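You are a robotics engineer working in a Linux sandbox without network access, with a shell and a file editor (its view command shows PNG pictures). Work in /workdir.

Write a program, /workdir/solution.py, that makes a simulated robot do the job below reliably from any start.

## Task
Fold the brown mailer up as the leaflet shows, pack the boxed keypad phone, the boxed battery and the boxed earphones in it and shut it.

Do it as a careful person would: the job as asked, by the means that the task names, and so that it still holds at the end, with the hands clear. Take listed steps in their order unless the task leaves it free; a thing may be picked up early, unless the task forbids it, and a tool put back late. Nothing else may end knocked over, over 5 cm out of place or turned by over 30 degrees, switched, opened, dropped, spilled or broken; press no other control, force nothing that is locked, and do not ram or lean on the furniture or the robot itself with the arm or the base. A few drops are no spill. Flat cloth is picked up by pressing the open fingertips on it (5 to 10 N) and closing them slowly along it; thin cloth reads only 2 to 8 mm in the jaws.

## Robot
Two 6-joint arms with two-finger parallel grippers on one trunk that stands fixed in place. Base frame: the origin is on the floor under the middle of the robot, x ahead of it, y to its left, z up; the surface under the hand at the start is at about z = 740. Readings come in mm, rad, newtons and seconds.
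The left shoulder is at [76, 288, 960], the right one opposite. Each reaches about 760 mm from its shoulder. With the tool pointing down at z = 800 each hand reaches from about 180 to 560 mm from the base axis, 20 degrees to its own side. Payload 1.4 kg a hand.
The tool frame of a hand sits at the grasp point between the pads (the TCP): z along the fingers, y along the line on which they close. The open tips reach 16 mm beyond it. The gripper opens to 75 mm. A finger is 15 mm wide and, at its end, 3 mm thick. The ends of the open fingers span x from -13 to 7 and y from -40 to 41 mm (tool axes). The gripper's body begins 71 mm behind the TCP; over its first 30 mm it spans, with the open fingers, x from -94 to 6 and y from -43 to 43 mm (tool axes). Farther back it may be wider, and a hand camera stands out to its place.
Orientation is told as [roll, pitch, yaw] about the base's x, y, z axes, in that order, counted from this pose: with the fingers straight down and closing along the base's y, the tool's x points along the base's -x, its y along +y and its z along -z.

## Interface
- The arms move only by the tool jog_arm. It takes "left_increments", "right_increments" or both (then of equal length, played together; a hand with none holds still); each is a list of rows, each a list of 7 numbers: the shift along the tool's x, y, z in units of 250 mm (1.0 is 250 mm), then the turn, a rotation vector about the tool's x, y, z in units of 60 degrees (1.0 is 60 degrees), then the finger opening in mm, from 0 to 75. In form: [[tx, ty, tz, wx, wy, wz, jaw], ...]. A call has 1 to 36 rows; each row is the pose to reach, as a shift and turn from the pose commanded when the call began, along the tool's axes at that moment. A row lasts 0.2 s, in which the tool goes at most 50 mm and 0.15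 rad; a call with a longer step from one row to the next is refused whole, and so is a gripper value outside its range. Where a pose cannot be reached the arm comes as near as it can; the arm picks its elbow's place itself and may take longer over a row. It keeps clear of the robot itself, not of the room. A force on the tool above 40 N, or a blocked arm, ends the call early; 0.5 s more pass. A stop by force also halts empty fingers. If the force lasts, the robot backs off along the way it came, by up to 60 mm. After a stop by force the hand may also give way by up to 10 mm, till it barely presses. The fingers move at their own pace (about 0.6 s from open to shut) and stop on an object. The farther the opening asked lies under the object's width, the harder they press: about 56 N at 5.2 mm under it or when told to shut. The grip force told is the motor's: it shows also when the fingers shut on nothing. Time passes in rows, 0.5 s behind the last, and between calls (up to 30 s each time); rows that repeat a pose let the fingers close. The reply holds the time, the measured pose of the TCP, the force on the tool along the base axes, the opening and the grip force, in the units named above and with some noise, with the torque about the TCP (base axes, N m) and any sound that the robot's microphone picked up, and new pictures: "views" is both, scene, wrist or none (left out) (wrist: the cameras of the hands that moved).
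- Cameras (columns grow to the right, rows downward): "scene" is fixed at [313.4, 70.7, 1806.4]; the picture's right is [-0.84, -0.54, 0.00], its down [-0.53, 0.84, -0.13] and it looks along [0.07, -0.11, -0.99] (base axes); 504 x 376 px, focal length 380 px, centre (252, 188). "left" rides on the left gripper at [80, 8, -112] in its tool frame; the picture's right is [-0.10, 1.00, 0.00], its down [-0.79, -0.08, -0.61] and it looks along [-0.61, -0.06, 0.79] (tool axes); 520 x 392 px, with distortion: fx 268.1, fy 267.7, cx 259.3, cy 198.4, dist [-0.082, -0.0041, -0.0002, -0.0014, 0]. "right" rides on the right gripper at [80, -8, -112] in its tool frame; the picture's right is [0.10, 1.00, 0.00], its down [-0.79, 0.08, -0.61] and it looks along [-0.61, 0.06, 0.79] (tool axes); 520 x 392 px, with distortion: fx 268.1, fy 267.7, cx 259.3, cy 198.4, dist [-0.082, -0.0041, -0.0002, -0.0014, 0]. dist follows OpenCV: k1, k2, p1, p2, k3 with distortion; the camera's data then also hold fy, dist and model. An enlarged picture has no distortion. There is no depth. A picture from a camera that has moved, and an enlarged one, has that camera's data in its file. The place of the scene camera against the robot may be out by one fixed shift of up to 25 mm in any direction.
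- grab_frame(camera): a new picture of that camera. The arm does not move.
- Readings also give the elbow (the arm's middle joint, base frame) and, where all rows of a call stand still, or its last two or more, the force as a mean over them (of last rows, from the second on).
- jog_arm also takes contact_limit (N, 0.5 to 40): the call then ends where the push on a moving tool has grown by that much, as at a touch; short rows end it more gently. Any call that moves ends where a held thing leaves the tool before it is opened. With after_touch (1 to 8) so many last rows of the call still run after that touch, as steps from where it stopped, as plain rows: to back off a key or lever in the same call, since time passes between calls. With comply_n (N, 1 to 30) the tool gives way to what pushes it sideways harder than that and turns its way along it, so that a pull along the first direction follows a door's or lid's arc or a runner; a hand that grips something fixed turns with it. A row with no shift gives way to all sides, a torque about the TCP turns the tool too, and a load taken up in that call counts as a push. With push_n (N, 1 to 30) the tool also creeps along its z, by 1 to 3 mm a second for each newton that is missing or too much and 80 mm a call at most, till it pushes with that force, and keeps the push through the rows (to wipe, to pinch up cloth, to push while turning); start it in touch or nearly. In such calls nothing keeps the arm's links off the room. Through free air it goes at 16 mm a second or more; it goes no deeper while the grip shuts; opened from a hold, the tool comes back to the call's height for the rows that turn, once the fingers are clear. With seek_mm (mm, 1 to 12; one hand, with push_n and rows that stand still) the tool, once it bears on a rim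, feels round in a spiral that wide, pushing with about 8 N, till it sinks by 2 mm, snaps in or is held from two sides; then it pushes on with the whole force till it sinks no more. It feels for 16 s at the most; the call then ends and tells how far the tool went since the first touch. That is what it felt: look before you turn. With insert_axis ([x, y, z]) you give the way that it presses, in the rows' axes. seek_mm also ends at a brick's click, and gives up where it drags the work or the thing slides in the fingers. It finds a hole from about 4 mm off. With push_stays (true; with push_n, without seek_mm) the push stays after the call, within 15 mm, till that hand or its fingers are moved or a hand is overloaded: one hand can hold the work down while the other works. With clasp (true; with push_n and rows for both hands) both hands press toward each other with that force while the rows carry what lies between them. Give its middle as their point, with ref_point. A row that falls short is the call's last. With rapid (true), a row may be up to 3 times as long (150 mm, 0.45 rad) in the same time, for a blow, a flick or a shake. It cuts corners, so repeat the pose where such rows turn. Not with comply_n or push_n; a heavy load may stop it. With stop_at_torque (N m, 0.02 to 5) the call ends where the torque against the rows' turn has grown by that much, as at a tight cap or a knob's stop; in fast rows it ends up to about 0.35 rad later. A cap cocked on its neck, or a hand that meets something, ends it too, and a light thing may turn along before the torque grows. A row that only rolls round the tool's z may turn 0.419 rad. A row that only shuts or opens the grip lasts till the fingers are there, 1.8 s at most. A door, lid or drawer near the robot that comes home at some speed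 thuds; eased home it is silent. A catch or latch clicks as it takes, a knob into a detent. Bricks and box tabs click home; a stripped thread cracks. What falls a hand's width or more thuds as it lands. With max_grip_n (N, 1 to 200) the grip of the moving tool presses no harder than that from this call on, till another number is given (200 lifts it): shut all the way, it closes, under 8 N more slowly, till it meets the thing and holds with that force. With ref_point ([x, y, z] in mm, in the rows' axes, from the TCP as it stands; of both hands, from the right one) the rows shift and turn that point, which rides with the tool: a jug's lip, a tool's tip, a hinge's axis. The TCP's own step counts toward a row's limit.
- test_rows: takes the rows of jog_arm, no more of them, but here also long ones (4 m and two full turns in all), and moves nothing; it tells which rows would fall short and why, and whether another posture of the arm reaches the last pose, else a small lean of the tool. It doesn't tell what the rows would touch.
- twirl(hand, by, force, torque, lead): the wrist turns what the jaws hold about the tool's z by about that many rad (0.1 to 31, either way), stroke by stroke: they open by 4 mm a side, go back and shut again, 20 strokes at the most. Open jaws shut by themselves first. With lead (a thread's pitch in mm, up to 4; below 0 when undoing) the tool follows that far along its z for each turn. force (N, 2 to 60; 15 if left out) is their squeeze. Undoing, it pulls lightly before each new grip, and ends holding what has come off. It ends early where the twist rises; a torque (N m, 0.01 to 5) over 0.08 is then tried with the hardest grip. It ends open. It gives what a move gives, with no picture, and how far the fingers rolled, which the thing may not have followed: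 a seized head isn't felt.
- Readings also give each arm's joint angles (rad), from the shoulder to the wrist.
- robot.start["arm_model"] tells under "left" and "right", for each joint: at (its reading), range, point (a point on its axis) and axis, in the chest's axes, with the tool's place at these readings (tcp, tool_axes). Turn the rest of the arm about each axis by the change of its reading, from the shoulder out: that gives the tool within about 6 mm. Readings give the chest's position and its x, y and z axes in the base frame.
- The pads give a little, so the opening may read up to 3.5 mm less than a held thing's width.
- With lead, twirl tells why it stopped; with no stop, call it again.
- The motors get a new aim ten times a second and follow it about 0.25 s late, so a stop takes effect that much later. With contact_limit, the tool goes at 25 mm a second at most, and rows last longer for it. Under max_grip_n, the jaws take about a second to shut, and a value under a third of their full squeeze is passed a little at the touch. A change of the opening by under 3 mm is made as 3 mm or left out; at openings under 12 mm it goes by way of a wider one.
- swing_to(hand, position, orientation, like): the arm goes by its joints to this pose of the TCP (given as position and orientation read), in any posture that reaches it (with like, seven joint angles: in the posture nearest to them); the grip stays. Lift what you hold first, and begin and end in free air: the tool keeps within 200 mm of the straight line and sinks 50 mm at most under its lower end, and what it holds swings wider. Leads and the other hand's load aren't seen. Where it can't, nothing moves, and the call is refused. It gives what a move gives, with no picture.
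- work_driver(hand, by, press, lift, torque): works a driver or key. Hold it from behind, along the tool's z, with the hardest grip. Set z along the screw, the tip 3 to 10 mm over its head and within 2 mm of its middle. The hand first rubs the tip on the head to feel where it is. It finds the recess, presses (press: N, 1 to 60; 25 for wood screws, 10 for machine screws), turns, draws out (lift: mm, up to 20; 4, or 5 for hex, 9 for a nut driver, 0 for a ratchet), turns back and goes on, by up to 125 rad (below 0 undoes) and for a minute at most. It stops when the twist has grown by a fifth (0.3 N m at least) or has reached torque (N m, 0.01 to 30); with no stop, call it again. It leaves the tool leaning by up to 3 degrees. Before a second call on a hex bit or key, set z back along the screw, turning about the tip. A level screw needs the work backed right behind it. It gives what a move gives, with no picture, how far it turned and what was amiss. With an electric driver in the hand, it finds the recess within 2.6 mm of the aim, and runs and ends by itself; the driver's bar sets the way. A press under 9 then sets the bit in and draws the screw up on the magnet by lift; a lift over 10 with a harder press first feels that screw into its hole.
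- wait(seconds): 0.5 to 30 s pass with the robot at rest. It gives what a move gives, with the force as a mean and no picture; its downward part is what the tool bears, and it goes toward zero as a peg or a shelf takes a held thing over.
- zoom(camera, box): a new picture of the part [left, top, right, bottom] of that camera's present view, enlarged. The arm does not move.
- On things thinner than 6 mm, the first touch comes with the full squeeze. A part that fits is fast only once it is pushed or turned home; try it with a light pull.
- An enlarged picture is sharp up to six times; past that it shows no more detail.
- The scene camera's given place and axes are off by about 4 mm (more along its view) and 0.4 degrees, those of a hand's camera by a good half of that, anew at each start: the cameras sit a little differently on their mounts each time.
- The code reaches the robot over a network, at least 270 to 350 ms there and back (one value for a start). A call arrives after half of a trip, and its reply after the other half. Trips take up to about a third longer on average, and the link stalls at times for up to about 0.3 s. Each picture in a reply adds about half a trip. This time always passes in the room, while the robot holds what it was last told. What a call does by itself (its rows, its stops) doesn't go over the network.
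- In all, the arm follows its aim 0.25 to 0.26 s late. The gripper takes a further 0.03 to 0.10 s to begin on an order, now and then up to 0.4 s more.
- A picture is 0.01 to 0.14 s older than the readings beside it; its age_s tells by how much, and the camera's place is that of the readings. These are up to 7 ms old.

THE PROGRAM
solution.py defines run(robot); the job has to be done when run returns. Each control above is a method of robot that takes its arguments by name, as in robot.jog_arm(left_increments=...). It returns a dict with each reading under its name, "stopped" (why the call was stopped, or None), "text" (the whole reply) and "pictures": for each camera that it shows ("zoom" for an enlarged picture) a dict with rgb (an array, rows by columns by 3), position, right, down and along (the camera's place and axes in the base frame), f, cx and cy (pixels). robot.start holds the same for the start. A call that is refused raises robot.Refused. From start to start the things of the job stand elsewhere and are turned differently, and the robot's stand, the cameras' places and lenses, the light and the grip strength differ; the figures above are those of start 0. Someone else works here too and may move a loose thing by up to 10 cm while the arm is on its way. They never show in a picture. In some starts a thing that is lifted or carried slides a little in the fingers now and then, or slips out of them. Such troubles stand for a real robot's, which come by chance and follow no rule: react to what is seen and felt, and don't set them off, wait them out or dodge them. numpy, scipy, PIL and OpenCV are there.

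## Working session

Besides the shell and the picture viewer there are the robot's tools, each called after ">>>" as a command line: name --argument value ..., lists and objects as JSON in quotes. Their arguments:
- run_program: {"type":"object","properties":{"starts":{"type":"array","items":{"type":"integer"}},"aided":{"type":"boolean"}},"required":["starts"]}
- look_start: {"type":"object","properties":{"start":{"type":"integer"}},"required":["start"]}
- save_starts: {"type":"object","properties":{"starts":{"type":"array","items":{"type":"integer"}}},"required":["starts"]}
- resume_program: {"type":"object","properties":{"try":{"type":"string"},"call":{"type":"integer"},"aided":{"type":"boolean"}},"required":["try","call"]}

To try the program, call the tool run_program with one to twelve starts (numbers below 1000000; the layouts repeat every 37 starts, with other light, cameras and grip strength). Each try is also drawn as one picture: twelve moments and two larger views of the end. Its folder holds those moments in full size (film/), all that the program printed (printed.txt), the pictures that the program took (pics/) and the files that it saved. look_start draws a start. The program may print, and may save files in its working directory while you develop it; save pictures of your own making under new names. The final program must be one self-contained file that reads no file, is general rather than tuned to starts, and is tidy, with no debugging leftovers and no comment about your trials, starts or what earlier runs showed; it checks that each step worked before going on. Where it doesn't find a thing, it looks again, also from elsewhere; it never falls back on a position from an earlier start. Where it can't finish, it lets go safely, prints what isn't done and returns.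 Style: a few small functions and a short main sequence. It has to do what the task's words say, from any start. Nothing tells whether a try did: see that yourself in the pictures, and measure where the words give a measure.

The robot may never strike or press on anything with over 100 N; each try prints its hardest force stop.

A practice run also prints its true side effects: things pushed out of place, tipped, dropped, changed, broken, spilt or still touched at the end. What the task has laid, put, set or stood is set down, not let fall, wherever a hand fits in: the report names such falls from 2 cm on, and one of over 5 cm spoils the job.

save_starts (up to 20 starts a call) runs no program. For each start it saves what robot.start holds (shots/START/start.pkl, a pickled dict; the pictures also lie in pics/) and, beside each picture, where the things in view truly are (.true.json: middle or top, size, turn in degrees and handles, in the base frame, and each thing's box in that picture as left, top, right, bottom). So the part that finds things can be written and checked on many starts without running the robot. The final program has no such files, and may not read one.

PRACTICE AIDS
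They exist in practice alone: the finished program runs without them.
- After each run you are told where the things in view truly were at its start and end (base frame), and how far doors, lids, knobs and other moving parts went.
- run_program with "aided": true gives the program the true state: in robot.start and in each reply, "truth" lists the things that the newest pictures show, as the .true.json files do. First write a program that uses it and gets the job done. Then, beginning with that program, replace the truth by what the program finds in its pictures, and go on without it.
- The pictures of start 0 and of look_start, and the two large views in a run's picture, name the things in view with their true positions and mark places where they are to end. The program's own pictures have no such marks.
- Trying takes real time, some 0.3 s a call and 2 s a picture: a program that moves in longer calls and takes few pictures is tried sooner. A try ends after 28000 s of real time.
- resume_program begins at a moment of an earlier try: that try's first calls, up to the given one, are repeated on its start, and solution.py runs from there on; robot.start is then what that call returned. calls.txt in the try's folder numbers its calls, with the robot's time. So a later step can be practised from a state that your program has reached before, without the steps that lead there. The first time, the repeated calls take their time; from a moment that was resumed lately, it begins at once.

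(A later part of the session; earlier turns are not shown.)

```bash
cd /workdir && cat src/a_kin.py src/b_arm.py src/c_box.py
```

```text
"""Fold a flat mailer into a box, pack three boxed goods in it and shut it."""
from dataclasses import dataclass, replace

import cv2
import numpy as np
from scipy.ndimage import map_coordinates
from scipy.spatial.transform import Rotation

TABLE = 740.0
LEFT, RIGHT = 1, -1
NAME = {LEFT: "left", RIGHT: "right"}
UP = np.array([0.0, 0.0, 1.0])


class Failed(Exception):
    """A step did not work and cannot be put right."""


def unit(v):
    return np.asarray(v, float) / np.linalg.norm(v)


def rot(vector):
    return Rotation.from_rotvec(vector).as_matrix()


def rotvec(matrix):
    return Rotation.from_matrix(matrix).as_rotvec()


def yaw(degrees):
    return rot(UP * np.radians(degrees))


def sincos(degrees):
    return np.sin(np.radians(degrees)), np.cos(np.radians(degrees))


def axes(aim, lens):
    """Tool axes: fingers along `aim`, the hand's camera on the side of `lens`."""
    z = unit(aim)
    y = unit(np.cross(z, lens))
    return np.c_[np.cross(y, z), y, z]


# ---------------------------------------------------------------- arm kinematics

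LOW = np.array([-2.583, -1.536, 0.035, -1.536, 0.035, -2.059])
HIGH = np.array([3.019, 2.059, 3.054, 1.536, 3.107, 2.059])
STIFFNESS = np.array([80, 80, 80, 10, 10, 10]) * 1e3        # N mm per rad


def forward(side, q):
    """Tool place, tool axes, and a point on and the direction of each joint's axis."""
    points = np.array([[60, 300, 919], [80, 300, 960], [80, 300, 1224], [20, 300, 1469],
                       [20, 300, 1543], [20, 300, 1543], [64, 133.7, 1543]]) * [1, side, 1]
    hinges = np.array([[0, 0, -side], [0, 1, 0], [0, 1, 0], [0, 1, 0], [-side, 0, 0], [0, 1, 0.0]])
    R, p = np.eye(3), np.zeros(3)
    for i, turn in enumerate(rot(hinges * q[:, None])):
        place = R @ points[i] + p
        hinges[i] = R @ hinges[i]
        R = R @ turn
        p, points[i] = place - R @ points[i], place
    return R @ points[6] + p, R @ [[1, 0, 0], [0, 0, -side], [0, side, 0]], points[:6], hinges


def inverse(side, p, R):
    """Joint angles for a tool pose, and how far (rad) they stay from the arm's limits."""
    wrist = p - R @ [44, 0, 166.3] - [60, 300 * side, 960]
    bearing = np.arctan2(wrist[1], wrist[0])
    x, _, z = (rot(-bearing * UP) @ R).T
    pitch = (np.arctan2(z[0], z[2]) + 0.5) % (2 * np.pi) - 0.5
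    q5 = np.arccos(np.clip(-side * z[1], -1, 1))
    x = rot([side * q5, 0, 0]) @ rot([0, -pitch, 0]) @ x
    out = np.hypot(*wrist[:2]) - 20 - 74 * np.sin(pitch)
    rise = wrist[2] - 74 * np.cos(pitch)
    stretch = (out ** 2 + rise ** 2 - 264 ** 2 - 252.24 ** 2) / (2 * 264 * 252.24)
    bend = np.arccos(np.clip(stretch, -1, 1))
    q2 = np.arctan2(out, rise) - np.arctan2(252.24 * np.sin(bend), 264 + 252.24 * np.cos(bend))
    q3 = bend + np.arctan2(60, 245)
    q = np.array([-side * bearing, q2, q3, pitch - q2 - q3, q5, np.arctan2(-x[2], x[0])])
    return q, min(*(q - LOW), *(HIGH - q), 2 * (0.97 - stretch))


# ---------------------------------------------------------------- moving the arms

TIP = (1.0, 0.0, 16.0)                                       # between the fingertips, tool axes


@dataclass
class Aim:
    """The tool's point `tip` is at `point` and presses there with `force`."""
    point: np.ndarray
    R: np.ndarray
    jaw: float
    tip: tuple = TIP
    force: np.ndarray = (0.0, 0.0, 0.0)

    def place(self, tip):
        return self.point + self.R @ np.subtract(tip, self.tip)

    def toward(self, other, share):
        start = self.place(other.tip)
        return replace(other, point=start + share * (other.point - start),
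                       R=rot(share * rotvec(other.R @ self.R.T)) @ self.R,
                       force=self.force + share * np.subtract(other.force, self.force))


class Arm:
    """One arm. `error` holds its joints' offsets (6), a shift (3) and its camera's seat (6)."""

    def __init__(self, side, reply):
        self.side, self.name, self.error = side, NAME[side], np.zeros(15)
        self.aim = None
        self.read(reply, True)

    def read(self, reply, halted=False):
        R = Rotation.from_euler("xyz", reply[self.name + "_orientation"]).as_matrix() * [-1, 1, -1]
        pose = np.array(reply[self.name + "_position"], float), R
        self.q = inverse(self.side, *pose)[0]
        self.width = reply[self.name + "_grip_width"]
        if halted:
            self.command = pose
            p, R = self.pose()
            self.aim = Aim(p + R @ TIP, R, self.aim.jaw if self.aim else 75)

    def pose(self):
        p, R, _, _ = forward(self.side, self.q + self.error[:6])
        return p + self.error[6:9], R

    def tip(self):
        p, R = self.pose()
        return p + R @ self.aim.tip

    def force(self):
        """What the tip presses with, from how far the soft joints lag their command."""
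        p, R, points, hinges = forward(self.side, self.q + self.error[:6])
        weight = 1 / np.array([350, 600, 600, 80, 60, 60])
        levers = np.cross(hinges, p + R @ self.aim.tip - points)
        torque = STIFFNESS * (inverse(self.side, *self.command)[0] - self.q)
        return np.linalg.lstsq(levers * weight[:, None], torque * weight, rcond=None)[0]

    def joints_for(self, aim):
        """The joint command under which the soft arm settles at the aim."""
        q, _ = inverse(self.side, aim.place((0, 0, 0)) - self.error[6:9], aim.R)
        p, R, points, hinges = forward(self.side, q)
        q = q - self.error[:6] + np.cross(hinges, p + R @ aim.tip - points) @ aim.force / STIFFNESS
        return np.clip(q, LOW + 0.01, HIGH - 0.01)


def gap(a, b, shift, turn):
    """How many steps of the given sizes lie between two poses."""
    return int(np.ceil(max(np.linalg.norm(a[0] - b[0]) / shift, np.linalg.norm(rotvec(a[1] @ b[1].T)) / turn, 1)))


class Arms:
    def __init__(self, robot):
        self.robot, self.reply = robot, robot.start
        self.arm = {side: Arm(side, robot.start) for side in NAME}

    def __getitem__(self, side):
        return self.arm[side]

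    def rows(self, ways, step):
        """Tool poses and jaw widths, row by row; the n-th aims of both hands are reached together."""
        rows = {side: [(*self[side].command, 0)] for side in ways}
        for n in range(max(map(len, ways.values()))):
            legs = {side: (self[side].aim, way[min(n, len(way) - 1)]) for side, way in ways.items()}
            parts = max(max(gap((a.place(b.tip), a.R), (b.point, b.R), step, 0.125),
                            int(np.ceil(np.linalg.norm(np.subtract(a.force, b.force)) / 2.5))) for a, b in legs.values())
            for share in np.arange(1, parts + 1) / parts:
                ends = {side: forward(side, self[side].joints_for(a.toward(b, share)))[:2] for side, (a, b) in legs.items()}
                count = max(gap(rows[side][-1], ends[side], 48, 0.145) for side in ways)
                for side, (p, R) in ends.items():
                    p0, R0, _ = rows[side][-1]
                    rows[side] += [(p0 + (p - p0) * k, rot(rotvec(R @ R0.T) * k) @ R0, legs[side][1].jaw)
                                   for k in np.arange(1, count + 1) / count]
            for side in ways:
                self[side].aim = legs[side][1]
        return {side: path[1:] for side, path in rows.items()}

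    def move(self, ways, step=40, views="none", **options):
        """Move the hands through lists of aims, `step` mm a row. False if the move was stopped."""
        rows = self.rows(ways, step)
        count = len(rows[next(iter(rows))])
        for first in range(0, count, 36):
            for side, path in rows.items():
                (p0, R0), part = self[side].command, path[first:first + 36]
                options[NAME[side] + "_increments"] = [
                    np.r_[R0.T @ (p - p0) / 250, rotvec(R0.T @ R) / np.radians(60), jaw].tolist() for p, R, jaw in part]
                self[side].command = part[-1][:2]
            self.reply = self.robot.jog_arm(views=views if first + 36 >= count else "none", **options)
            for side in NAME:
                self[side].read(self.reply, bool(self.reply["stopped"]) and side in ways)
            if self.reply["stopped"]:
                return False
        return True



# ---------------------------------------------------------------- the mailer
# Its frame: origin under the middle of the floor, x toward the lid, y to the left.
# A panel is (name, side); its points are given as they lie in the flat blank, for the left side.

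CARD = 3.0
CREASES = {                                 # name: (parent, a point of the crease, way to the free edge)
    "front": ("floor", (-59, 0), (-1, 0)), "back": ("floor", (59, 0), (1, 0)),
    "lid": ("back", (122.1, 0), (1, 0)), "tuck": ("lid", (236.6, 0), (1, 0)),
    "front ear": ("front", (0, 95), (0, 1)), "back ear": ("back", (0, 95), (0, 1)),
    "outer": ("floor", (0, 98.2), (0, 1)), "rim": ("outer", (0, 161.3), (0, 1)),
    "inner": ("rim", (0, 168.1), (0, 1)), "wing": ("lid", (0, 87), (0, 1))}
MIDDLE = {                                  # left halves of the outlines
    "floor": [(-59, 98.2), (59, 98.2)],
    "front": [(-111, 0.1), (-114, 8), (-122, 11), (-122, 95), (-59, 95)],
    "back": [(59, 95), (122.1, 95)],
    "lid": [(122.1, 87.8), (236.6, 87.8)],
    "tuck": [(236.6, 82.3), (272, 82.3), (283, 79), (290, 73), (293, 64)]}
SIDED = {
    "front ear": [(-62, 95), (-119.5, 95), (-119, 122.7), (-104, 149.5), (-62, 149.5)],
    "back ear": [(62, 95), (62, 149.5), (104, 149.5), (119, 122.7), (119.5, 95)],
    "outer": [(-60.5, 98.2), (-60.5, 161.3), (60.5, 161.3), (60.5, 98.2)],
    "rim": [(-56.4, 161.3), (-56.4, 168.1), (56.4, 168.1), (56.4, 161.3)],
    "inner": [(-56.2, 168.1), (-53.5, 229), (-43, 229), (-41, 231), (-21, 231), (-19, 229),
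              (19, 229), (21, 231), (41, 231), (43, 229), (53.5, 229), (56.2, 168.1)],
    "wing": [(123, 87), (125, 95), (131, 106), (145, 122.3), (158.5, 132.3), (172.6, 140.7), (211, 140.7), (229.7, 87)]}
OUTLINES = {(name, 0): np.array(half + [(x, -y) for x, y in half[::-1]]) for name, half in MIDDLE.items()}
OUTLINES.update({(name, side): np.array(points)[::side] * [1, side] for name, points in SIDED.items() for side in NAME})


class Mailer:
    """Where the mailer stands and how far (degrees) each crease is folded."""

    def __init__(self, x, y, heading):
        self.place, self.heading = np.array([x, y, TABLE]), heading
        self.angle = {panel: 0.0 for panel in OUTLINES if panel[0] != "floor"}

    def frame(self, name, side=0):
        """Turn and shift that take a panel from the flat blank to its place in the mailer's frame."""
        if name == "floor":
            return np.eye(3), np.zeros(3)
        parent, (x, y), (dx, dy) = CREASES[name]
        side *= name in SIDED
        R, p = self.frame(parent, side)
        pivot = np.array([x, y * side, CARD / 2])
        turn = rot(np.radians(self.angle[name, side]) * np.array([dy * side, -dx, 0.0]))
        return R @ turn, p + R @ (pivot - turn @ pivot)

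    def aim(self, side, point, lean=(0, 0), twist=0, jaw=0, force=(0, 0, 0), tip=TIP, on="floor"):
        """An aim for a hand, told as for the left one. Point and force ride on the panel `on`;
        the hand is twisted about the upright, then its fingers lean toward x and y (degrees)."""
        mirror, world = np.array([1, side, 1]), yaw(self.heading)
        R, p = self.frame(on, side)
        tool = rot(np.radians([lean[1] * side, -lean[0], 0])) @ yaw(twist * side) * [-1, 1, -1]
        return Aim(self.place + world @ (R @ (point * mirror) + p), world @ tool, jaw,
                   tuple(tip * mirror), world @ R @ (force * mirror))

    def local(self, side, point, on="floor"):
        """A point of the room in the terms of `aim`."""
        R, p = self.frame(on, side)
        return R.T @ (yaw(-self.heading) @ (point - self.place) - p) * [1, side, 1]
```

```bash
cd /workdir && cat src/d_see.py src/e_job.py
```

```text
# ---------------------------------------------------------------- seeing

PANELS = list(OUTLINES)
FOLDS = PANELS[1:]
PATTERN = np.full((600, 600), -1, np.int8)                   # the flat blank, 1 px a mm: which panel is where
for number, outline in enumerate(OUTLINES.values()):
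    cv2.fillPoly(PATTERN, [np.int32((outline + 300) * 16)], number, shift=4)


def border(outline, step=4):
    """Points along the sides of an outline, and the way out of it at each."""
    area = cv2.contourArea(np.float32(outline), True)
    points, ways = [], []
    for a, b in zip(outline, np.roll(outline, -1, 0)):
        along = unit(b - a)
        for s in np.arange(2.5, np.linalg.norm(b - a) - 2, step):
            points.append([*(a + s * along), CARD / 2])
            ways.append(np.sign(area) * np.array([along[1], -along[0], 0]))
    return np.array(points), np.array(ways)


BORDERS = [border(outline) for outline in OUTLINES.values()]


class View:
    """A picture. R and p are its camera's axes and place as now believed."""

    def __init__(self, picture, arm=None):
        self.lens, self.arm = picture, arm
        self.R, self.p = np.c_[picture["right"], picture["down"], picture["along"]], np.array(picture["position"])
        self.told = self.R, self.p
        if arm:
            self.q = arm.q
            p, R, _, _ = forward(arm.side, arm.q)
            self.told = R.T @ self.R, R.T @ (self.p - p)
        self.rgb = cv2.GaussianBlur(np.float32(picture["rgb"]), (0, 0), 0.8) + 4
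        red, blue = self.rgb[..., 0], self.rgb[..., 2]
        self.warmth, self.brown = np.log(red / blue), red - 0.85 * blue

    def pose(self, error):
        """The camera's axes and place, given the errors of its mount."""
        R, p = self.told
        R, p = rot(error[-3:]) @ R, p + error[-6:-3]
        if self.arm:
            place, tool, _, _ = forward(self.arm.side, self.q + error[:6])
            R, p = tool @ R, tool @ p + place + error[6:9]
        return R, p

    def project(self, points):
        """Rows and columns at which points of the room show."""
        lens = self.lens
        x, y, z = np.moveaxis((points - self.p) @ self.R, -1, 0)
        x, y = x / np.maximum(z, 1e-3), y / np.maximum(z, 1e-3)
        k1, k2, p1, p2, _ = lens.get("dist", np.zeros(5))
        r = np.minimum(x * x + y * y, 2.5)
        gain = 1 + k1 * r + k2 * r * r
        column = (x * gain + 2 * p1 * x * y + p2 * (r + 2 * x * x)) * lens["f"] + lens["cx"] - 0.5
        row = (y * gain + 2 * p2 * x * y + p1 * (r + 2 * y * y)) * lens.get("fy", lens["f"]) + lens["cy"] - 0.5
        return row, column

    def sample(self, image, points):
        return map_coordinates(image, self.project(points), order=1, cval=np.nan)

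    def edges(self, points, ways, reach):
        """How many `ways` (a pixel each) from each point the card ends and the table begins, else nan."""
        steps = np.arange(-reach - 4, reach + 4.1, 0.5)
        line = points[:, None] + steps[:, None] * ways[:, None]
        brown, warmth = self.sample(self.brown, line), self.sample(self.warmth, line)
        drop = brown[:, 4:-12] - brown[:, 12:-4]
        inside, beyond = warmth[:, 2:-14], np.minimum(warmth[:, 16:], warmth[:, 12:-4])
        drop[~((inside > 0.25) & (inside - beyond > 0.42) & (drop > 0.4 * brown[:, 2:-14]))] = 0
        best = np.argmax(drop * (1 - 0.3 * abs(steps[8:-8]) / reach), 1)
        near = best[:, None] + np.arange(3, 14)
        slope = np.maximum(np.take_along_axis(brown, near - 1, 1) - np.take_along_axis(brown, near + 1, 1), 0) ** 2
        found = (slope * steps[near]).sum(1) / (slope.sum(1) + 1e-9)
        return np.where(drop.max(1) > 8, found, np.nan)


def silhouette(box, view):
    """Points of the room where the mailer should end in a view, a pixel's way outward there, and their panels."""
    world = yaw(box.heading)
    frames = [(world @ R, world @ p + box.place) for R, p in (box.frame(*panel) for panel in PANELS)]
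    parts = []
    for number, ((R, p), (flat, out)) in enumerate(zip(frames, BORDERS)):
        points, out = flat @ R.T + p, out @ R.T
        facing = (view.p - points[0]) @ R[:, 2]
        points = points + np.sign(facing) * R[:, 2] * CARD / 2
        rays = points - view.p
        far = np.linalg.norm(rays, axis=1, keepdims=True)
        ways = np.cross(np.cross(out, R[:, 2]), rays)
        ways *= np.sign((ways * out).sum(1, keepdims=True)) * far / np.linalg.norm(ways, axis=1, keepdims=True) / view.lens["f"]
        keep = abs(facing) > 0.12 * far[:, 0]
        parts.append((points[keep], ways[keep], np.full(keep.sum(), number)))
    points, ways, owners = map(np.concatenate, zip(*parts))
    size = np.linalg.norm(ways, axis=1, keepdims=True)
    free = np.ones(len(points), bool)
    for number, (R, p) in enumerate(frames):
        eye = R.T @ (view.p - p)
        for margin in (3.5, 7):
            rays = (points + ways * np.maximum(margin / size, margin) - view.p) @ R
            depth = (CARD / 2 - eye[2]) / (rays[:, 2] + 1e-9)
            x, y = np.clip(eye[:2] + depth[:, None] * rays[:, :2] + 300.5, 0, 599).astype(int).T
            free &= (PATTERN[y, x] != number) | (depth < 0) | (owners == number)
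    return points[free], ways[free], owners[free]


GRID = np.stack(np.meshgrid(np.arange(-100, 1100, 4.0), np.arange(-900, 900, 4.0), [TABLE], indexing="ij"), -1)[:, :, 0]


def find_blank(view):
    """Place and heading at which a flat blank stands out best from the table in a view."""
    warmth = np.float32(np.clip(np.nan_to_num(view.sample(view.warmth, GRID)), -0.3, 0.7))
    around = np.stack(np.meshgrid(*[np.arange(-80, 81) * 4.0] * 2, [0], indexing="ij"), -1)[:, :, 0]
    best = (-np.inf,)
    for heading in range(-180, 180, 3):
        x, y, _ = np.moveaxis(np.clip(around @ yaw(heading) + 300.5, 0, 599).astype(int), -1, 0)
        card = np.uint8(PATTERN[y, x] >= 0)
        inner, outer = card - cv2.erode(card, np.ones((15, 15))), cv2.dilate(card, np.ones((11, 11))) - card
        kernel = card / card.sum() + inner / inner.sum() - 2.0 * outer / outer.sum()
        score = cv2.filter2D(warmth, -1, np.float32(kernel))[60:220, 100:350]
        i, j = np.unravel_index(score.argmax(), score.shape)
        best = max(best, (score[i, j], *GRID[i + 60, j + 100, :2], heading))
    return best[1:]


def carries(fold, panel):
    """Whether a panel moves when a crease is folded."""
    while panel[0] != "floor" and panel != fold:
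        parent = CREASES[panel[0]][0]
        panel = parent, panel[1] * (parent in SIDED)
    return panel == fold


CARRIES = np.array([[carries(fold, panel) for fold in FOLDS] for panel in PANELS])
POSE, ANGLES, JITTER = np.arange(3), 3 + np.arange(len(FOLDS)), np.arange(-6, 0)
MOUNT = {"left": ANGLES[-1] + 1 + np.arange(15), "right": ANGLES[-1] + 16 + np.arange(15), "scene": np.arange(-12, -6)}
ARM_SPREAD = [0.03, 0.02, 0.02, 0.07, 0.04, 0.04, 8, 8, 4, 2, 2, 2, 0.006, 0.006, 0.006]


class Sight:
    """One filter for all that pictures tell: the mailer's place and creases, and the errors of arms and cameras."""

    def __init__(self, arms, box):
        self.arms, self.box = arms, box
        spread = np.r_[25, 25, 3, np.zeros(len(FOLDS)), ARM_SPREAD, ARM_SPREAD, 15, 15, 15, 0.008, 0.008, 0.008, np.zeros(6)]
        self.state, self.doubt = np.zeros(len(spread)), np.diag(spread ** 2)

    def unsettle(self, index, spread):
        """Forget what was known of these parts of the state."""
        self.doubt[index, :] = self.doubt[:, index] = 0
        self.doubt[index, index] = np.square(spread)

    def gather(self):
        box = self.box
        return np.r_[box.place[:2], box.heading, [box.angle[fold] for fold in FOLDS], self.state[ANGLES[-1] + 1:-6], np.zeros(6)]

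    def adopt(self, state, view=None):
        self.state = state
        self.box.place[:2], self.box.heading = state[:2], state[2]
        self.box.angle.update(zip(FOLDS, state[ANGLES]))
        for arm in self.arms.arm.values():
            arm.error = state[MOUNT[arm.name]]
        if view:
            R, p = view.pose(state[self.mount(view)])
            view.R, view.p = rot(state[-3:]) @ R, p + state[-6:-3]

    def mount(self, view):
        return MOUNT[view.arm.name if view.arm else "scene"]

    def slopes(self, view, points, ways, owners):
        """How many pixels each edge point moves outward as each part of the state grows."""
        box, normal = self.box, ways / (ways ** 2).sum(1, keepdims=True)
        J = np.zeros((len(points), len(self.state)))
        J[:, :2], J[:, 2] = normal[:, :2], np.cross(points - box.place, normal)[:, 2] * np.pi / 180
        for n, (name, side) in enumerate(FOLDS):
            (R, p), (_, (x, y), (dx, dy)) = box.frame(name, side), CREASES[name]
            pivot = box.place + yaw(box.heading) @ (R @ [x, y * side, CARD / 2] + p)
            axis = yaw(box.heading) @ R @ [dy * side, -dx, 0]
            J[:, ANGLES[n]] = CARRIES[owners, n] * (np.cross(points - pivot, normal) @ axis) * np.pi / 180
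        J[:, JITTER] = -np.c_[normal, np.cross(points - view.p, normal)]
        error = self.state[self.mount(view)]
        R0, p0 = view.pose(error)
        for index, nudge in zip(self.mount(view), np.eye(len(error)) * 1e-4):
            R, p = view.pose(error + nudge)
            J[:, index] = J[:, JITTER] @ np.r_[p - p0, rotvec(R @ R0.T)] / 1e-4
        return J

    def fit(self, view, jitter=(0.6, 0.003)):
        """Learn from a view. Gives how many edge points agree with the mailer as it is then believed."""
        self.unsettle(JITTER, np.repeat(jitter, 3))
        prior = self.gather()
        self.adopt(prior, view)
        reach, doubt = None, self.doubt
        for _ in range(12):
            points, ways, owners = silhouette(self.box, view)
            J = self.slopes(view, points, ways, owners)
            if reach is None:
                reach = min(2.5 * np.sqrt(np.percentile(((J @ doubt) * J).sum(1), 80)), 45)
            reach = max(int(reach), 3)
            miss = view.edges(points, ways, reach)
            J, miss = J[np.isfinite(miss)], miss[np.isfinite(miss)]
            target, left = miss + J @ (self.state - prior), miss
            for _ in range(4):
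                scale = max(reach / 5, 0.8)
                weight = 1 / (1 + (left / scale) ** 2) ** 2 / scale ** 2
                doubt = np.linalg.solve(np.eye(len(prior)) + self.doubt @ (J.T * weight) @ J, self.doubt)
                change = doubt @ J.T @ (weight * target)
                left = target - J @ change
            self.adopt(prior + change, view)
            if reach == 3 and np.sqrt(np.mean((left - miss) ** 2)) < 0.15:
                break
            reach *= 0.7
        self.doubt = (doubt + doubt.T) / 2
        self.left, self.found = left, len(points)
        return int((abs(left) < 1).sum())


# ---------------------------------------------------------------- the work place

class Job:
    """The robot's arms and sight, and the mailer."""

    def __init__(self, robot):
        self.robot, self.arms = robot, Arms(robot)
        self.scene = View(robot.start["pictures"]["scene"])
        self.box = Mailer(*find_blank(self.scene))
        self.sight = Sight(self.arms, self.box)

    def move(self, ways, step=40, **options):
        if not self.arms.move(ways, step, **options):
            raise Failed("an arm met something unforeseen")

    def look(self, ways):
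        """Move the hands, and learn from their cameras once they are at rest."""
        self.move({side: way + way[-1:] * 2 for side, way in ways.items()}, views="wrist")
        pictures = self.arms.reply["pictures"]
        return sum(self.sight.fit(View(pictures[NAME[side]], self.arms[side])) for side in ways)

    def overview(self, middle, radius):
        """An enlarged view by the scene camera of the room around a point."""
        self.sight.adopt(self.sight.gather(), self.scene)
        rows, columns = self.scene.project(middle + radius * np.r_[np.eye(3)[:2], -np.eye(3)[:2]])
        height, width = self.scene.brown.shape
        half = np.hypot(rows[0] - rows[2], columns[0] - columns[2]) / 2 * np.array([width / height, 1])
        centre = np.array([columns.mean(), rows.mean()])
        box = np.clip([centre - half, centre + half], 0, [width, height]).ravel()
        view = View(self.robot.zoom(camera="scene", box=[int(edge) for edge in box])["pictures"]["zoom"])
        self.sight.adopt(self.sight.gather(), view)
        return view


def parked(side, height=160):
    return Aim(np.array([270, 330.0 * side, TABLE + height]), yaw(0) * [-1, 1, -1], 0)


LOOKOUTS = [((-60, 170, 120), (0, -15), 0), ((70, 140, 80), (10, -55), 10), ((30, 110, 80), (0, -68), 0),
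            ((-50, 130, 150), (20, -10), 20), ((20, 130, 90), (40, -10), -90), ((40, 120, 90), (30, 0), 0)]


def calibrate(job):
    """Learn the arms' errors by viewing the flat blank in many postures."""
    seen = job.sight.fit(job.scene)
    for side in NAME:
        seen += job.sight.fit(View(job.robot.start["pictures"][NAME[side]], job.arms[side]))
    job.look({side: [parked(side, 200)] for side in NAME})
    job.sight.fit(job.overview(job.box.place, 300))
    around = Mailer(400, 0, 0)
    seen = [job.look({side: [around.aim(side, *lookout)] for side in NAME}) for lookout in LOOKOUTS]
    if np.median(seen) < 150:
        raise Failed("the mailer is not to be found")


PIVOT = np.array([50.0, 0, 0])                               # middle of the least circle around the blank
SPOTS = np.array([(x, y, 0) for x in range(-105, 290, 20) for y in range(-210, 211, 20)
                  if (PATTERN[y + 286:y + 315, x + 286:x + 315] >= 0).mean() > 0.93])


def between(start, goal, share):
    """The blank on its way from one place to another."""
    heading = start.heading + share * ((goal.heading - start.heading + 180) % 360 - 180)
    a, b = (box.place + yaw(box.heading) @ PIVOT for box in (start, goal))
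    return Mailer(*(a + share * (b - a) - yaw(heading) @ PIVOT)[:2], heading)


def pins(job, stages):
    """Two spots far apart on the blank that the left and the right hand can follow through the stages."""
    paths = np.array([box.place + SPOTS @ yaw(box.heading).T for box in stages])
    ease = {}
    for side in NAME:
        reach = np.linalg.norm(paths[..., :2] - [60, 300 * side], axis=2)
        ease[side] = np.minimum(np.minimum(reach - 240, 490 - reach), job.inside(paths) - 15).min(0)
    apart = np.linalg.norm(SPOTS[:, None] - SPOTS, axis=2)
    aside = (paths[:, :, None, 1] - paths[:, None, :, 1]).min(0) - 150
    ease = np.minimum(np.minimum(ease[LEFT][:, None], ease[RIGHT]), aside)
    score = np.where(ease > 0, np.minimum(apart, 330) + np.minimum(ease, 30), 0)
    left, right = np.unravel_index(score.argmax(), score.shape)
    return {LEFT: SPOTS[left], RIGHT: SPOTS[right]} if score.max() > 220 else None


def drag(job, goal, press=4.0):
    """One stroke: two fingertips press on the blank and take it toward the goal."""
    box = job.box
    for share in (1, 0.7, 0.5, 0.35, 0.25, 0.15):
        stages = [between(box, goal, part) for part in np.linspace(0, share, 9)]
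        spots = pins(job, stages) if abs(stages[-1].heading - box.heading) < 70 else None
        if spots:
            break
    else:
        raise Failed("the mailer lies out of reach")
    ways = {}
    for side, spot in spots.items():
        path = np.array([stage.place + yaw(stage.heading) @ spot for stage in stages]) + 4 * UP
        pulls = [press * 0.42 * unit(step) for step in np.gradient(path, axis=0) + 1e-6]
        tool = Mailer(0, 0, 0).aim(side, (0, 0, 0), (10, -10)).R
        down = [(path[0] + 50 * UP, 0 * UP), (path[0] + 10 * UP, 0 * UP), (path[0], -UP), (path[0], -press * UP)]
        along = [(point, pull - press * UP) for point, pull in zip(path, pulls)]
        up = [(path[-1], -press * UP), (path[-1], -press * UP), (path[-1] + 5 * UP, 0 * UP), (path[-1] + 50 * UP, 0 * UP)]
        ways[side] = [Aim(point, tool, 0, TIP, force) for point, force in down + along + up]
    job.move({side: way[:2] for side, way in ways.items()})
    job.move({side: way[2:] for side, way in ways.items()}, 14)
    box.place, box.heading = stages[-1].place, stages[-1].heading


def find_again(job):
    """Find the flat blank anew, with the hands out of the way."""
    box = job.box
    job.move({side: [parked(side)] for side in NAME})
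    view = job.overview(box.place, 380)
    box.place[0], box.place[1], box.heading = find_blank(view)
    job.sight.unsettle(POSE, [5, 5, 2])
    if job.sight.fit(view) < 80:
        raise Failed("the mailer is not to be found")


def place_blank(job, goal):
    box = job.box
    for _ in range(10):
        if np.linalg.norm(goal.place - box.place) < 12 and abs((goal.heading - box.heading + 180) % 360 - 180) < 4:
            return
        drag(job, goal)
        meant = box.place.copy(), box.heading; find_again(job); note('drag meant %s %.0f saw %s %.1f' % (fmt(meant[0][:2]), meant[1], fmt(box.place[:2], 1), box.heading))
    raise Failed("the mailer does not slide to the work place")
```

```bash
cd /workdir && cat mk dry dev/harness.py dev/runner.py dev/x3.py dev/x1.py
```

```text
#!/bin/bash
# ./mk x1 : build solution.py from an experiment
cd /workdir; cat src/*.py dev/harness.py dev/$1.py dev/runner.py > solution.py; python -m py_compile solution.py
#!/usr/bin/env python
import sys; sys.path.insert(0,'/workdir/dev')
from dry import *
checkpoint=lambda n:None
true_angles=lambda r:{}
exec(compile(open('/workdir/dev/%s.py'%sys.argv[1]).read(),'x','exec'))
o=dict(a.split('=') for a in sys.argv[2:])
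box=Mailer(*eval(o.get('at','440,18,-3.9')))
box.angle.update(globals().get('ASSUME',{}))
arms=DryArms(box)
class DrySight:
    def __getattr__(s,k): return lambda *a,**k:300
class DryJob(Job):
    def __init__(s): s.arms=arms; s.box=box; s.sight=DrySight(); s.scene=None
    def look(s,ways): s.move(ways); return 500
    def overview(s,*a): return None
    def inside(s,P): return P[...,0]-float(o.get('edge',200))
job=DryJob()
if 'PRE' in globals(): PRE(job)
globals()[o.get('f','main')](job)
print('rows',arms.rowcount,'aims',len(arms.all))
if 'show' in o: arms.show(eval(o['show']+','),**({'views':eval(o['views'])} if 'views' in o else {}),scale=float(o.get('scale',.8)))


# ======== practice harness
import pickle, sys, os
np.set_printoptions(precision=2,suppress=True,linewidth=200)
def fmt(v,d=0): return '('+' '.join('%.*f'%(d,x) for x in v)+')'
class Spy:
    def __init__(s,r,n=0): s._r=r; s.n=n; s.start=r.start; s.last=r.start; s.Refused=r.Refused; s.log=[]; s.pics=[]
    def __getattr__(s,k):
        def call(**a):
            r=s.last=getattr(s._r,k)(**a); s.n+=1
            for key in r:
                if 'reach' in key or 'sound' in key or 'heard' in key: print('  !',s.n,key[:22],str(r[key])[:110])
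            if r.get('stopped'): print('  STOP',s.n,r['stopped'][:100])
            s.log.append({**{x:r[x] for x in r if x!='pictures'},'n':s.n})
            if r.get('pictures'): s.pics.append({**r,'n':s.n})
            return r
        return call
TN={'front wall':'front','back wall':'back','lid':'lid','tuck flap':'tuck','front ear':'front ear','back ear':'back ear','outer wall':'outer','wall top':'rim','inner wall':'inner','lid wing':'wing'}
def true_angles(r):
    out={}
    for t in r.get('truth') or []:
        if 'now' in t:
            w=t['name'].split()[2:]; s={'left':1,'right':-1}.get(w[0],0); out[TN[' '.join(w[abs(s):])],s]=t['now']
    return out
def true_pose(r):
    for t in r.get('truth') or []:
        if t['name']=='brown mailer': return np.array([*t['centre'][:2],TABLE]),(t['yaw']+270)%360-180,t['tilt']
def short(k): return ''.join(w[0] for w in k[0].split())+{0:k[0][1:3],1:'L',-1:'R'}[k[1]]
G={'seen':{}}
def note(tag,*sides,sync=False):
    r=G['spy'].last; arms,box=G['arms'],G['box']; T=true_angles(r); P=true_pose(r)
    ch=' '.join('%s=%g'%(short(k),v) for k,v in T.items() if abs(v-G['seen'].get(k,0))>.9); G['seen'].update(T)
    m='' if not P or fmt(P[0][:2])+str(P[1:])==G.get('pose') else 'M%s h%d t%d'%(fmt(P[0][:2]),P[1],P[2])
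    if P: G['pose']=fmt(P[0][:2])+str(P[1:])
    print(G['spy'].n,tag,*['%s%s F%s%s'%(NAME[s][0],fmt(box.local(s,arms[s].tip())),fmt(yaw(-box.heading)@arms[s].force()*[1,s,1],1),' w%.0f'%arms[s].width if arms[s].aim.jaw or arms[s].width>1 else '') for s in sides],m,ch)
    if sync and P: box.place,box.heading=P[:2]; box.angle.update(T)
    if r.get('stopped'): raise SystemExit
def checkpoint(name):
    j=G['job']; a=j.arms; d={k:v for k,v in vars(j).items() if k not in('robot','arms','box','sight','scene')}
    pickle.dump(dict(n=G['spy'].n,arms={s:dict(command=a[s].command,error=a[s].error,aim=vars(a[s].aim)) for s in NAME},box=vars(j.box),sight=(j.sight.state,j.sight.doubt),scene=j.scene.lens,rest=d),open('ck_%s.pkl'%name,'wb')); print('== checkpoint',name,G['spy'].n,'t=%.0f'%G['spy'].last.get('time',0))
def begin(robot,resume=None):
    spy=G['spy']=Spy(robot)
    if resume:
        import glob
        d=pickle.load(open(glob.glob('/workdir/runs/%s*/ck_%s.pkl'%resume)[0],'rb')); spy.n=d['n']
        j=Job.__new__(Job); j.robot=spy; j.arms=arms=Arms(spy); j.box=Mailer(0,0,0); vars(j.box).update(d['box']); j.scene=View(d['scene']); j.sight=Sight(arms,j.box); j.sight.state,j.sight.doubt=d['sight']; vars(j).update(d['rest'])
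        for s in NAME: vars(arms[s]).update(d['arms'][s]); arms[s].aim=Aim(**d['arms'][s]['aim'])
    else: j=Job(spy)
    G.update(job=j,arms=j.arms,box=j.box); return j
def end():
    pickle.dump(G['spy'].log,open('log.pkl','wb')); pickle.dump(G['spy'].pics,open('pics.pkl','wb'))

def run(robot):
    job=begin(robot,RESUME)
    try: main(job)
    except SystemExit: print('aborted')
    except Failed as e: print('FAILED',e)
    finally: end()

def main(job):
    Job.inside=lambda s,P:P[...,0]-285*(abs(G['y0']+78)<20)-150*(abs(G['y0']+78)>=20)
    G['y0']=job.box.place[1]
    calibrate(job); note('cal %s %.1f'%(fmt(job.box.place[:2],1),job.box.heading))
    place_blank(job, Mailer(400,0,0))
    job.look({side: [job.box.aim(side, *LOOKOUTS[0])] for side in NAME})
    job.look({side: [job.box.aim(side, *LOOKOUTS[3])] for side in NAME}); note('cal %s %.1f'%(fmt(job.box.place[:2],1),job.box.heading))
    for s in NAME: e=job.arms[s].error; print(fmt(np.degrees(e[:6]),1),fmt(e[6:12],1))
    job.move({side: [parked(side)] for side in NAME}, views='both')
    checkpoint('placed')
def dry(job):
    around = Mailer(400, 0, 0)
    for lookout in LOOKOUTS: job.look({side: [around.aim(side, *lookout)] for side in NAME})
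    for _ in range(4):
        job.move({side: [parked(side)] for side in NAME}); drag(job,around); print(job.box.place,job.box.heading)
RESUME=None


def park(arms, box, side):
    return Aim(np.array([250, 330.0*side, 900]), yaw(0)*[-1,1,-1], 0)

def hold(box, side, x, y, lean, twist, force, height=50):
    """Aims that set a shut hand down on the floor and press."""
    return [box.aim(side, (x, y, z), lean, twist, 0, f) for z, f in ((height, (0, 0, 0)), (14, (0, 0, 0)), (5, np.multiply(force, 0.1)), (5, force))]

def scrape(arms, box, side, flap, x, edge, peak, fwd=0):
    def pad(angle, out=0, push=0, lift=0, z=0.5):
        box.angle[flap, side] = angle
        return box.aim(side, (x, edge + out, z), (fwd, -15), 0, 40, (0, -push, lift), (6 if fwd else 1, 20, 16), flap)
    arms.move({side: [pad(0, 6, z=40), pad(0, 6, z=8)]}, 25)
    arms.move({side: [pad(0, 6, 0, -1), pad(0, 6, 0, -3), pad(0, 6, 0, -3), pad(0, 3, 1, -2), pad(0, 1, 2, -2), pad(0, 0, 3, -2), pad(0, 0, 4, -2), pad(0, 0, 5, -2), pad(0, 0, 5.5, -1), pad(0, 0, 5.5)]}, 4); note('in', side)
    arms.move({side: [pad(a, 0, 5.5 - a / 40, 1) for a in (1, 5, 10, 20)]}, 2); note('up', side)
    arms.move({side: [pad(a, 0, 5.5 - a / 40, 1) for a in (30, peak)]}, 2); note('up', side)
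    arms.move({side: [pad(peak, 0, 1, 1), pad(peak - 5, 10), pad(peak / 2, 22)]}, 8); note('off', side)

def back_wall(arms, box):
    arms.move({RIGHT: hold(box, RIGHT, 45, 40, (5, -15), -90, (0, -2.5, -15))}, 25); note('hold', RIGHT)
    scrape(arms, box, LEFT, "back ear", 78, 149.5, 42, 15)
    checkpoint('scraped')
    def finger(y, z, lean=(12, -53), twist=15, force=(0, 0, 0), r=46, **angles):
        for k, v in angles.items(): box.angle[{'wall': ('back', 0), 'ear': ('back ear', LEFT)}[k]] = v
        return box.aim(LEFT, (59 + r, y, z), lean, twist, 0, force, (4, 0, 16), "back")
    up = box.aim(RIGHT, (45, 40, 25), (5, -15), -90)
    H = lambda lean, f: box.aim(RIGHT, (-12, 25, 4), (lean, -8), -90, 0, f)
    arms.move({LEFT: [finger(175, 20, (15, -30), 5, ear=15), finger(175, 20), finger(165, 5)], RIGHT: [up] + hold(box, RIGHT, -12, 25, (20, -8), -90, (0, -1.5, -14), 25)}, 25); note('set', LEFT, RIGHT)
    arms.move({LEFT: [finger(140, 5), finger(125, 13, force=(0, -1, .5), ear=35), finger(110, 9, force=(0, -1.5, 0), ear=55), finger(99, 3, force=(0, -2, -1)), finger(97, 3, force=(0, -3, -1))]}, 6); note('root', LEFT)
    arms.move({LEFT: [finger(97, 1, force=(0, -3, 3), wall=2), finger(97, 1, (13, -58), force=(0, -3, 3), wall=10), finger(96, 0, (15, -66), force=(0, -2.5, 3), wall=25)]}, 4); note('25', LEFT)
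    arms.move({LEFT: [finger(94, -3, (12, -72), 10, (0, -2, 3.3), wall=45), finger(90, -4, (6, -73), 5, (0, -1, 3.3), wall=65), finger(82, -4, (-4, -68), -4, (0, 0, 3.3), wall=90)],
               RIGHT: [H(25, (1, -1, -13)), H(35, (2, -1, -11)), H(45, (2.5, 0, -8))]}, 6, views='scene'); note('90', LEFT, RIGHT)
    arms.move({LEFT: [finger(74, -3, (-5, -55), -6, (0, 0, 3.2), 50, wall=105), finger(70, -3, (-5, -40), -6, (0, 0, 3), 54, wall=125)], RIGHT: [H(54, (2.5, 0, -7))]}, 6); note('125', LEFT, RIGHT)
    arms.move({LEFT: [finger(70, -3, (-3, -30), 0, (0, 0, 3.5), 54, wall=140), finger(70, -3, (0, -22), 0, (0, 0, 5), 54, wall=160)]}, 6, views='scene'); note('160', LEFT, RIGHT)
    arms.move({LEFT: [finger(70, -3, (-3, -30), 0, (0, 0, 2), 54, wall=140), finger(72, -3, (-5, -52), -6, (0, 0, 1), 50, wall=110), finger(80, -8, (-3, -62), -3, wall=85), finger(150, -10, (0, -65), 0)]}, 12, views='scene'); note('off', LEFT, RIGHT)

def main(arms, box):
    arms.move({s: [park(arms, box, s)] for s in NAME}, views='both'); note('park')
    back_wall(arms, box)
    checkpoint('back')
RESUME=None
```

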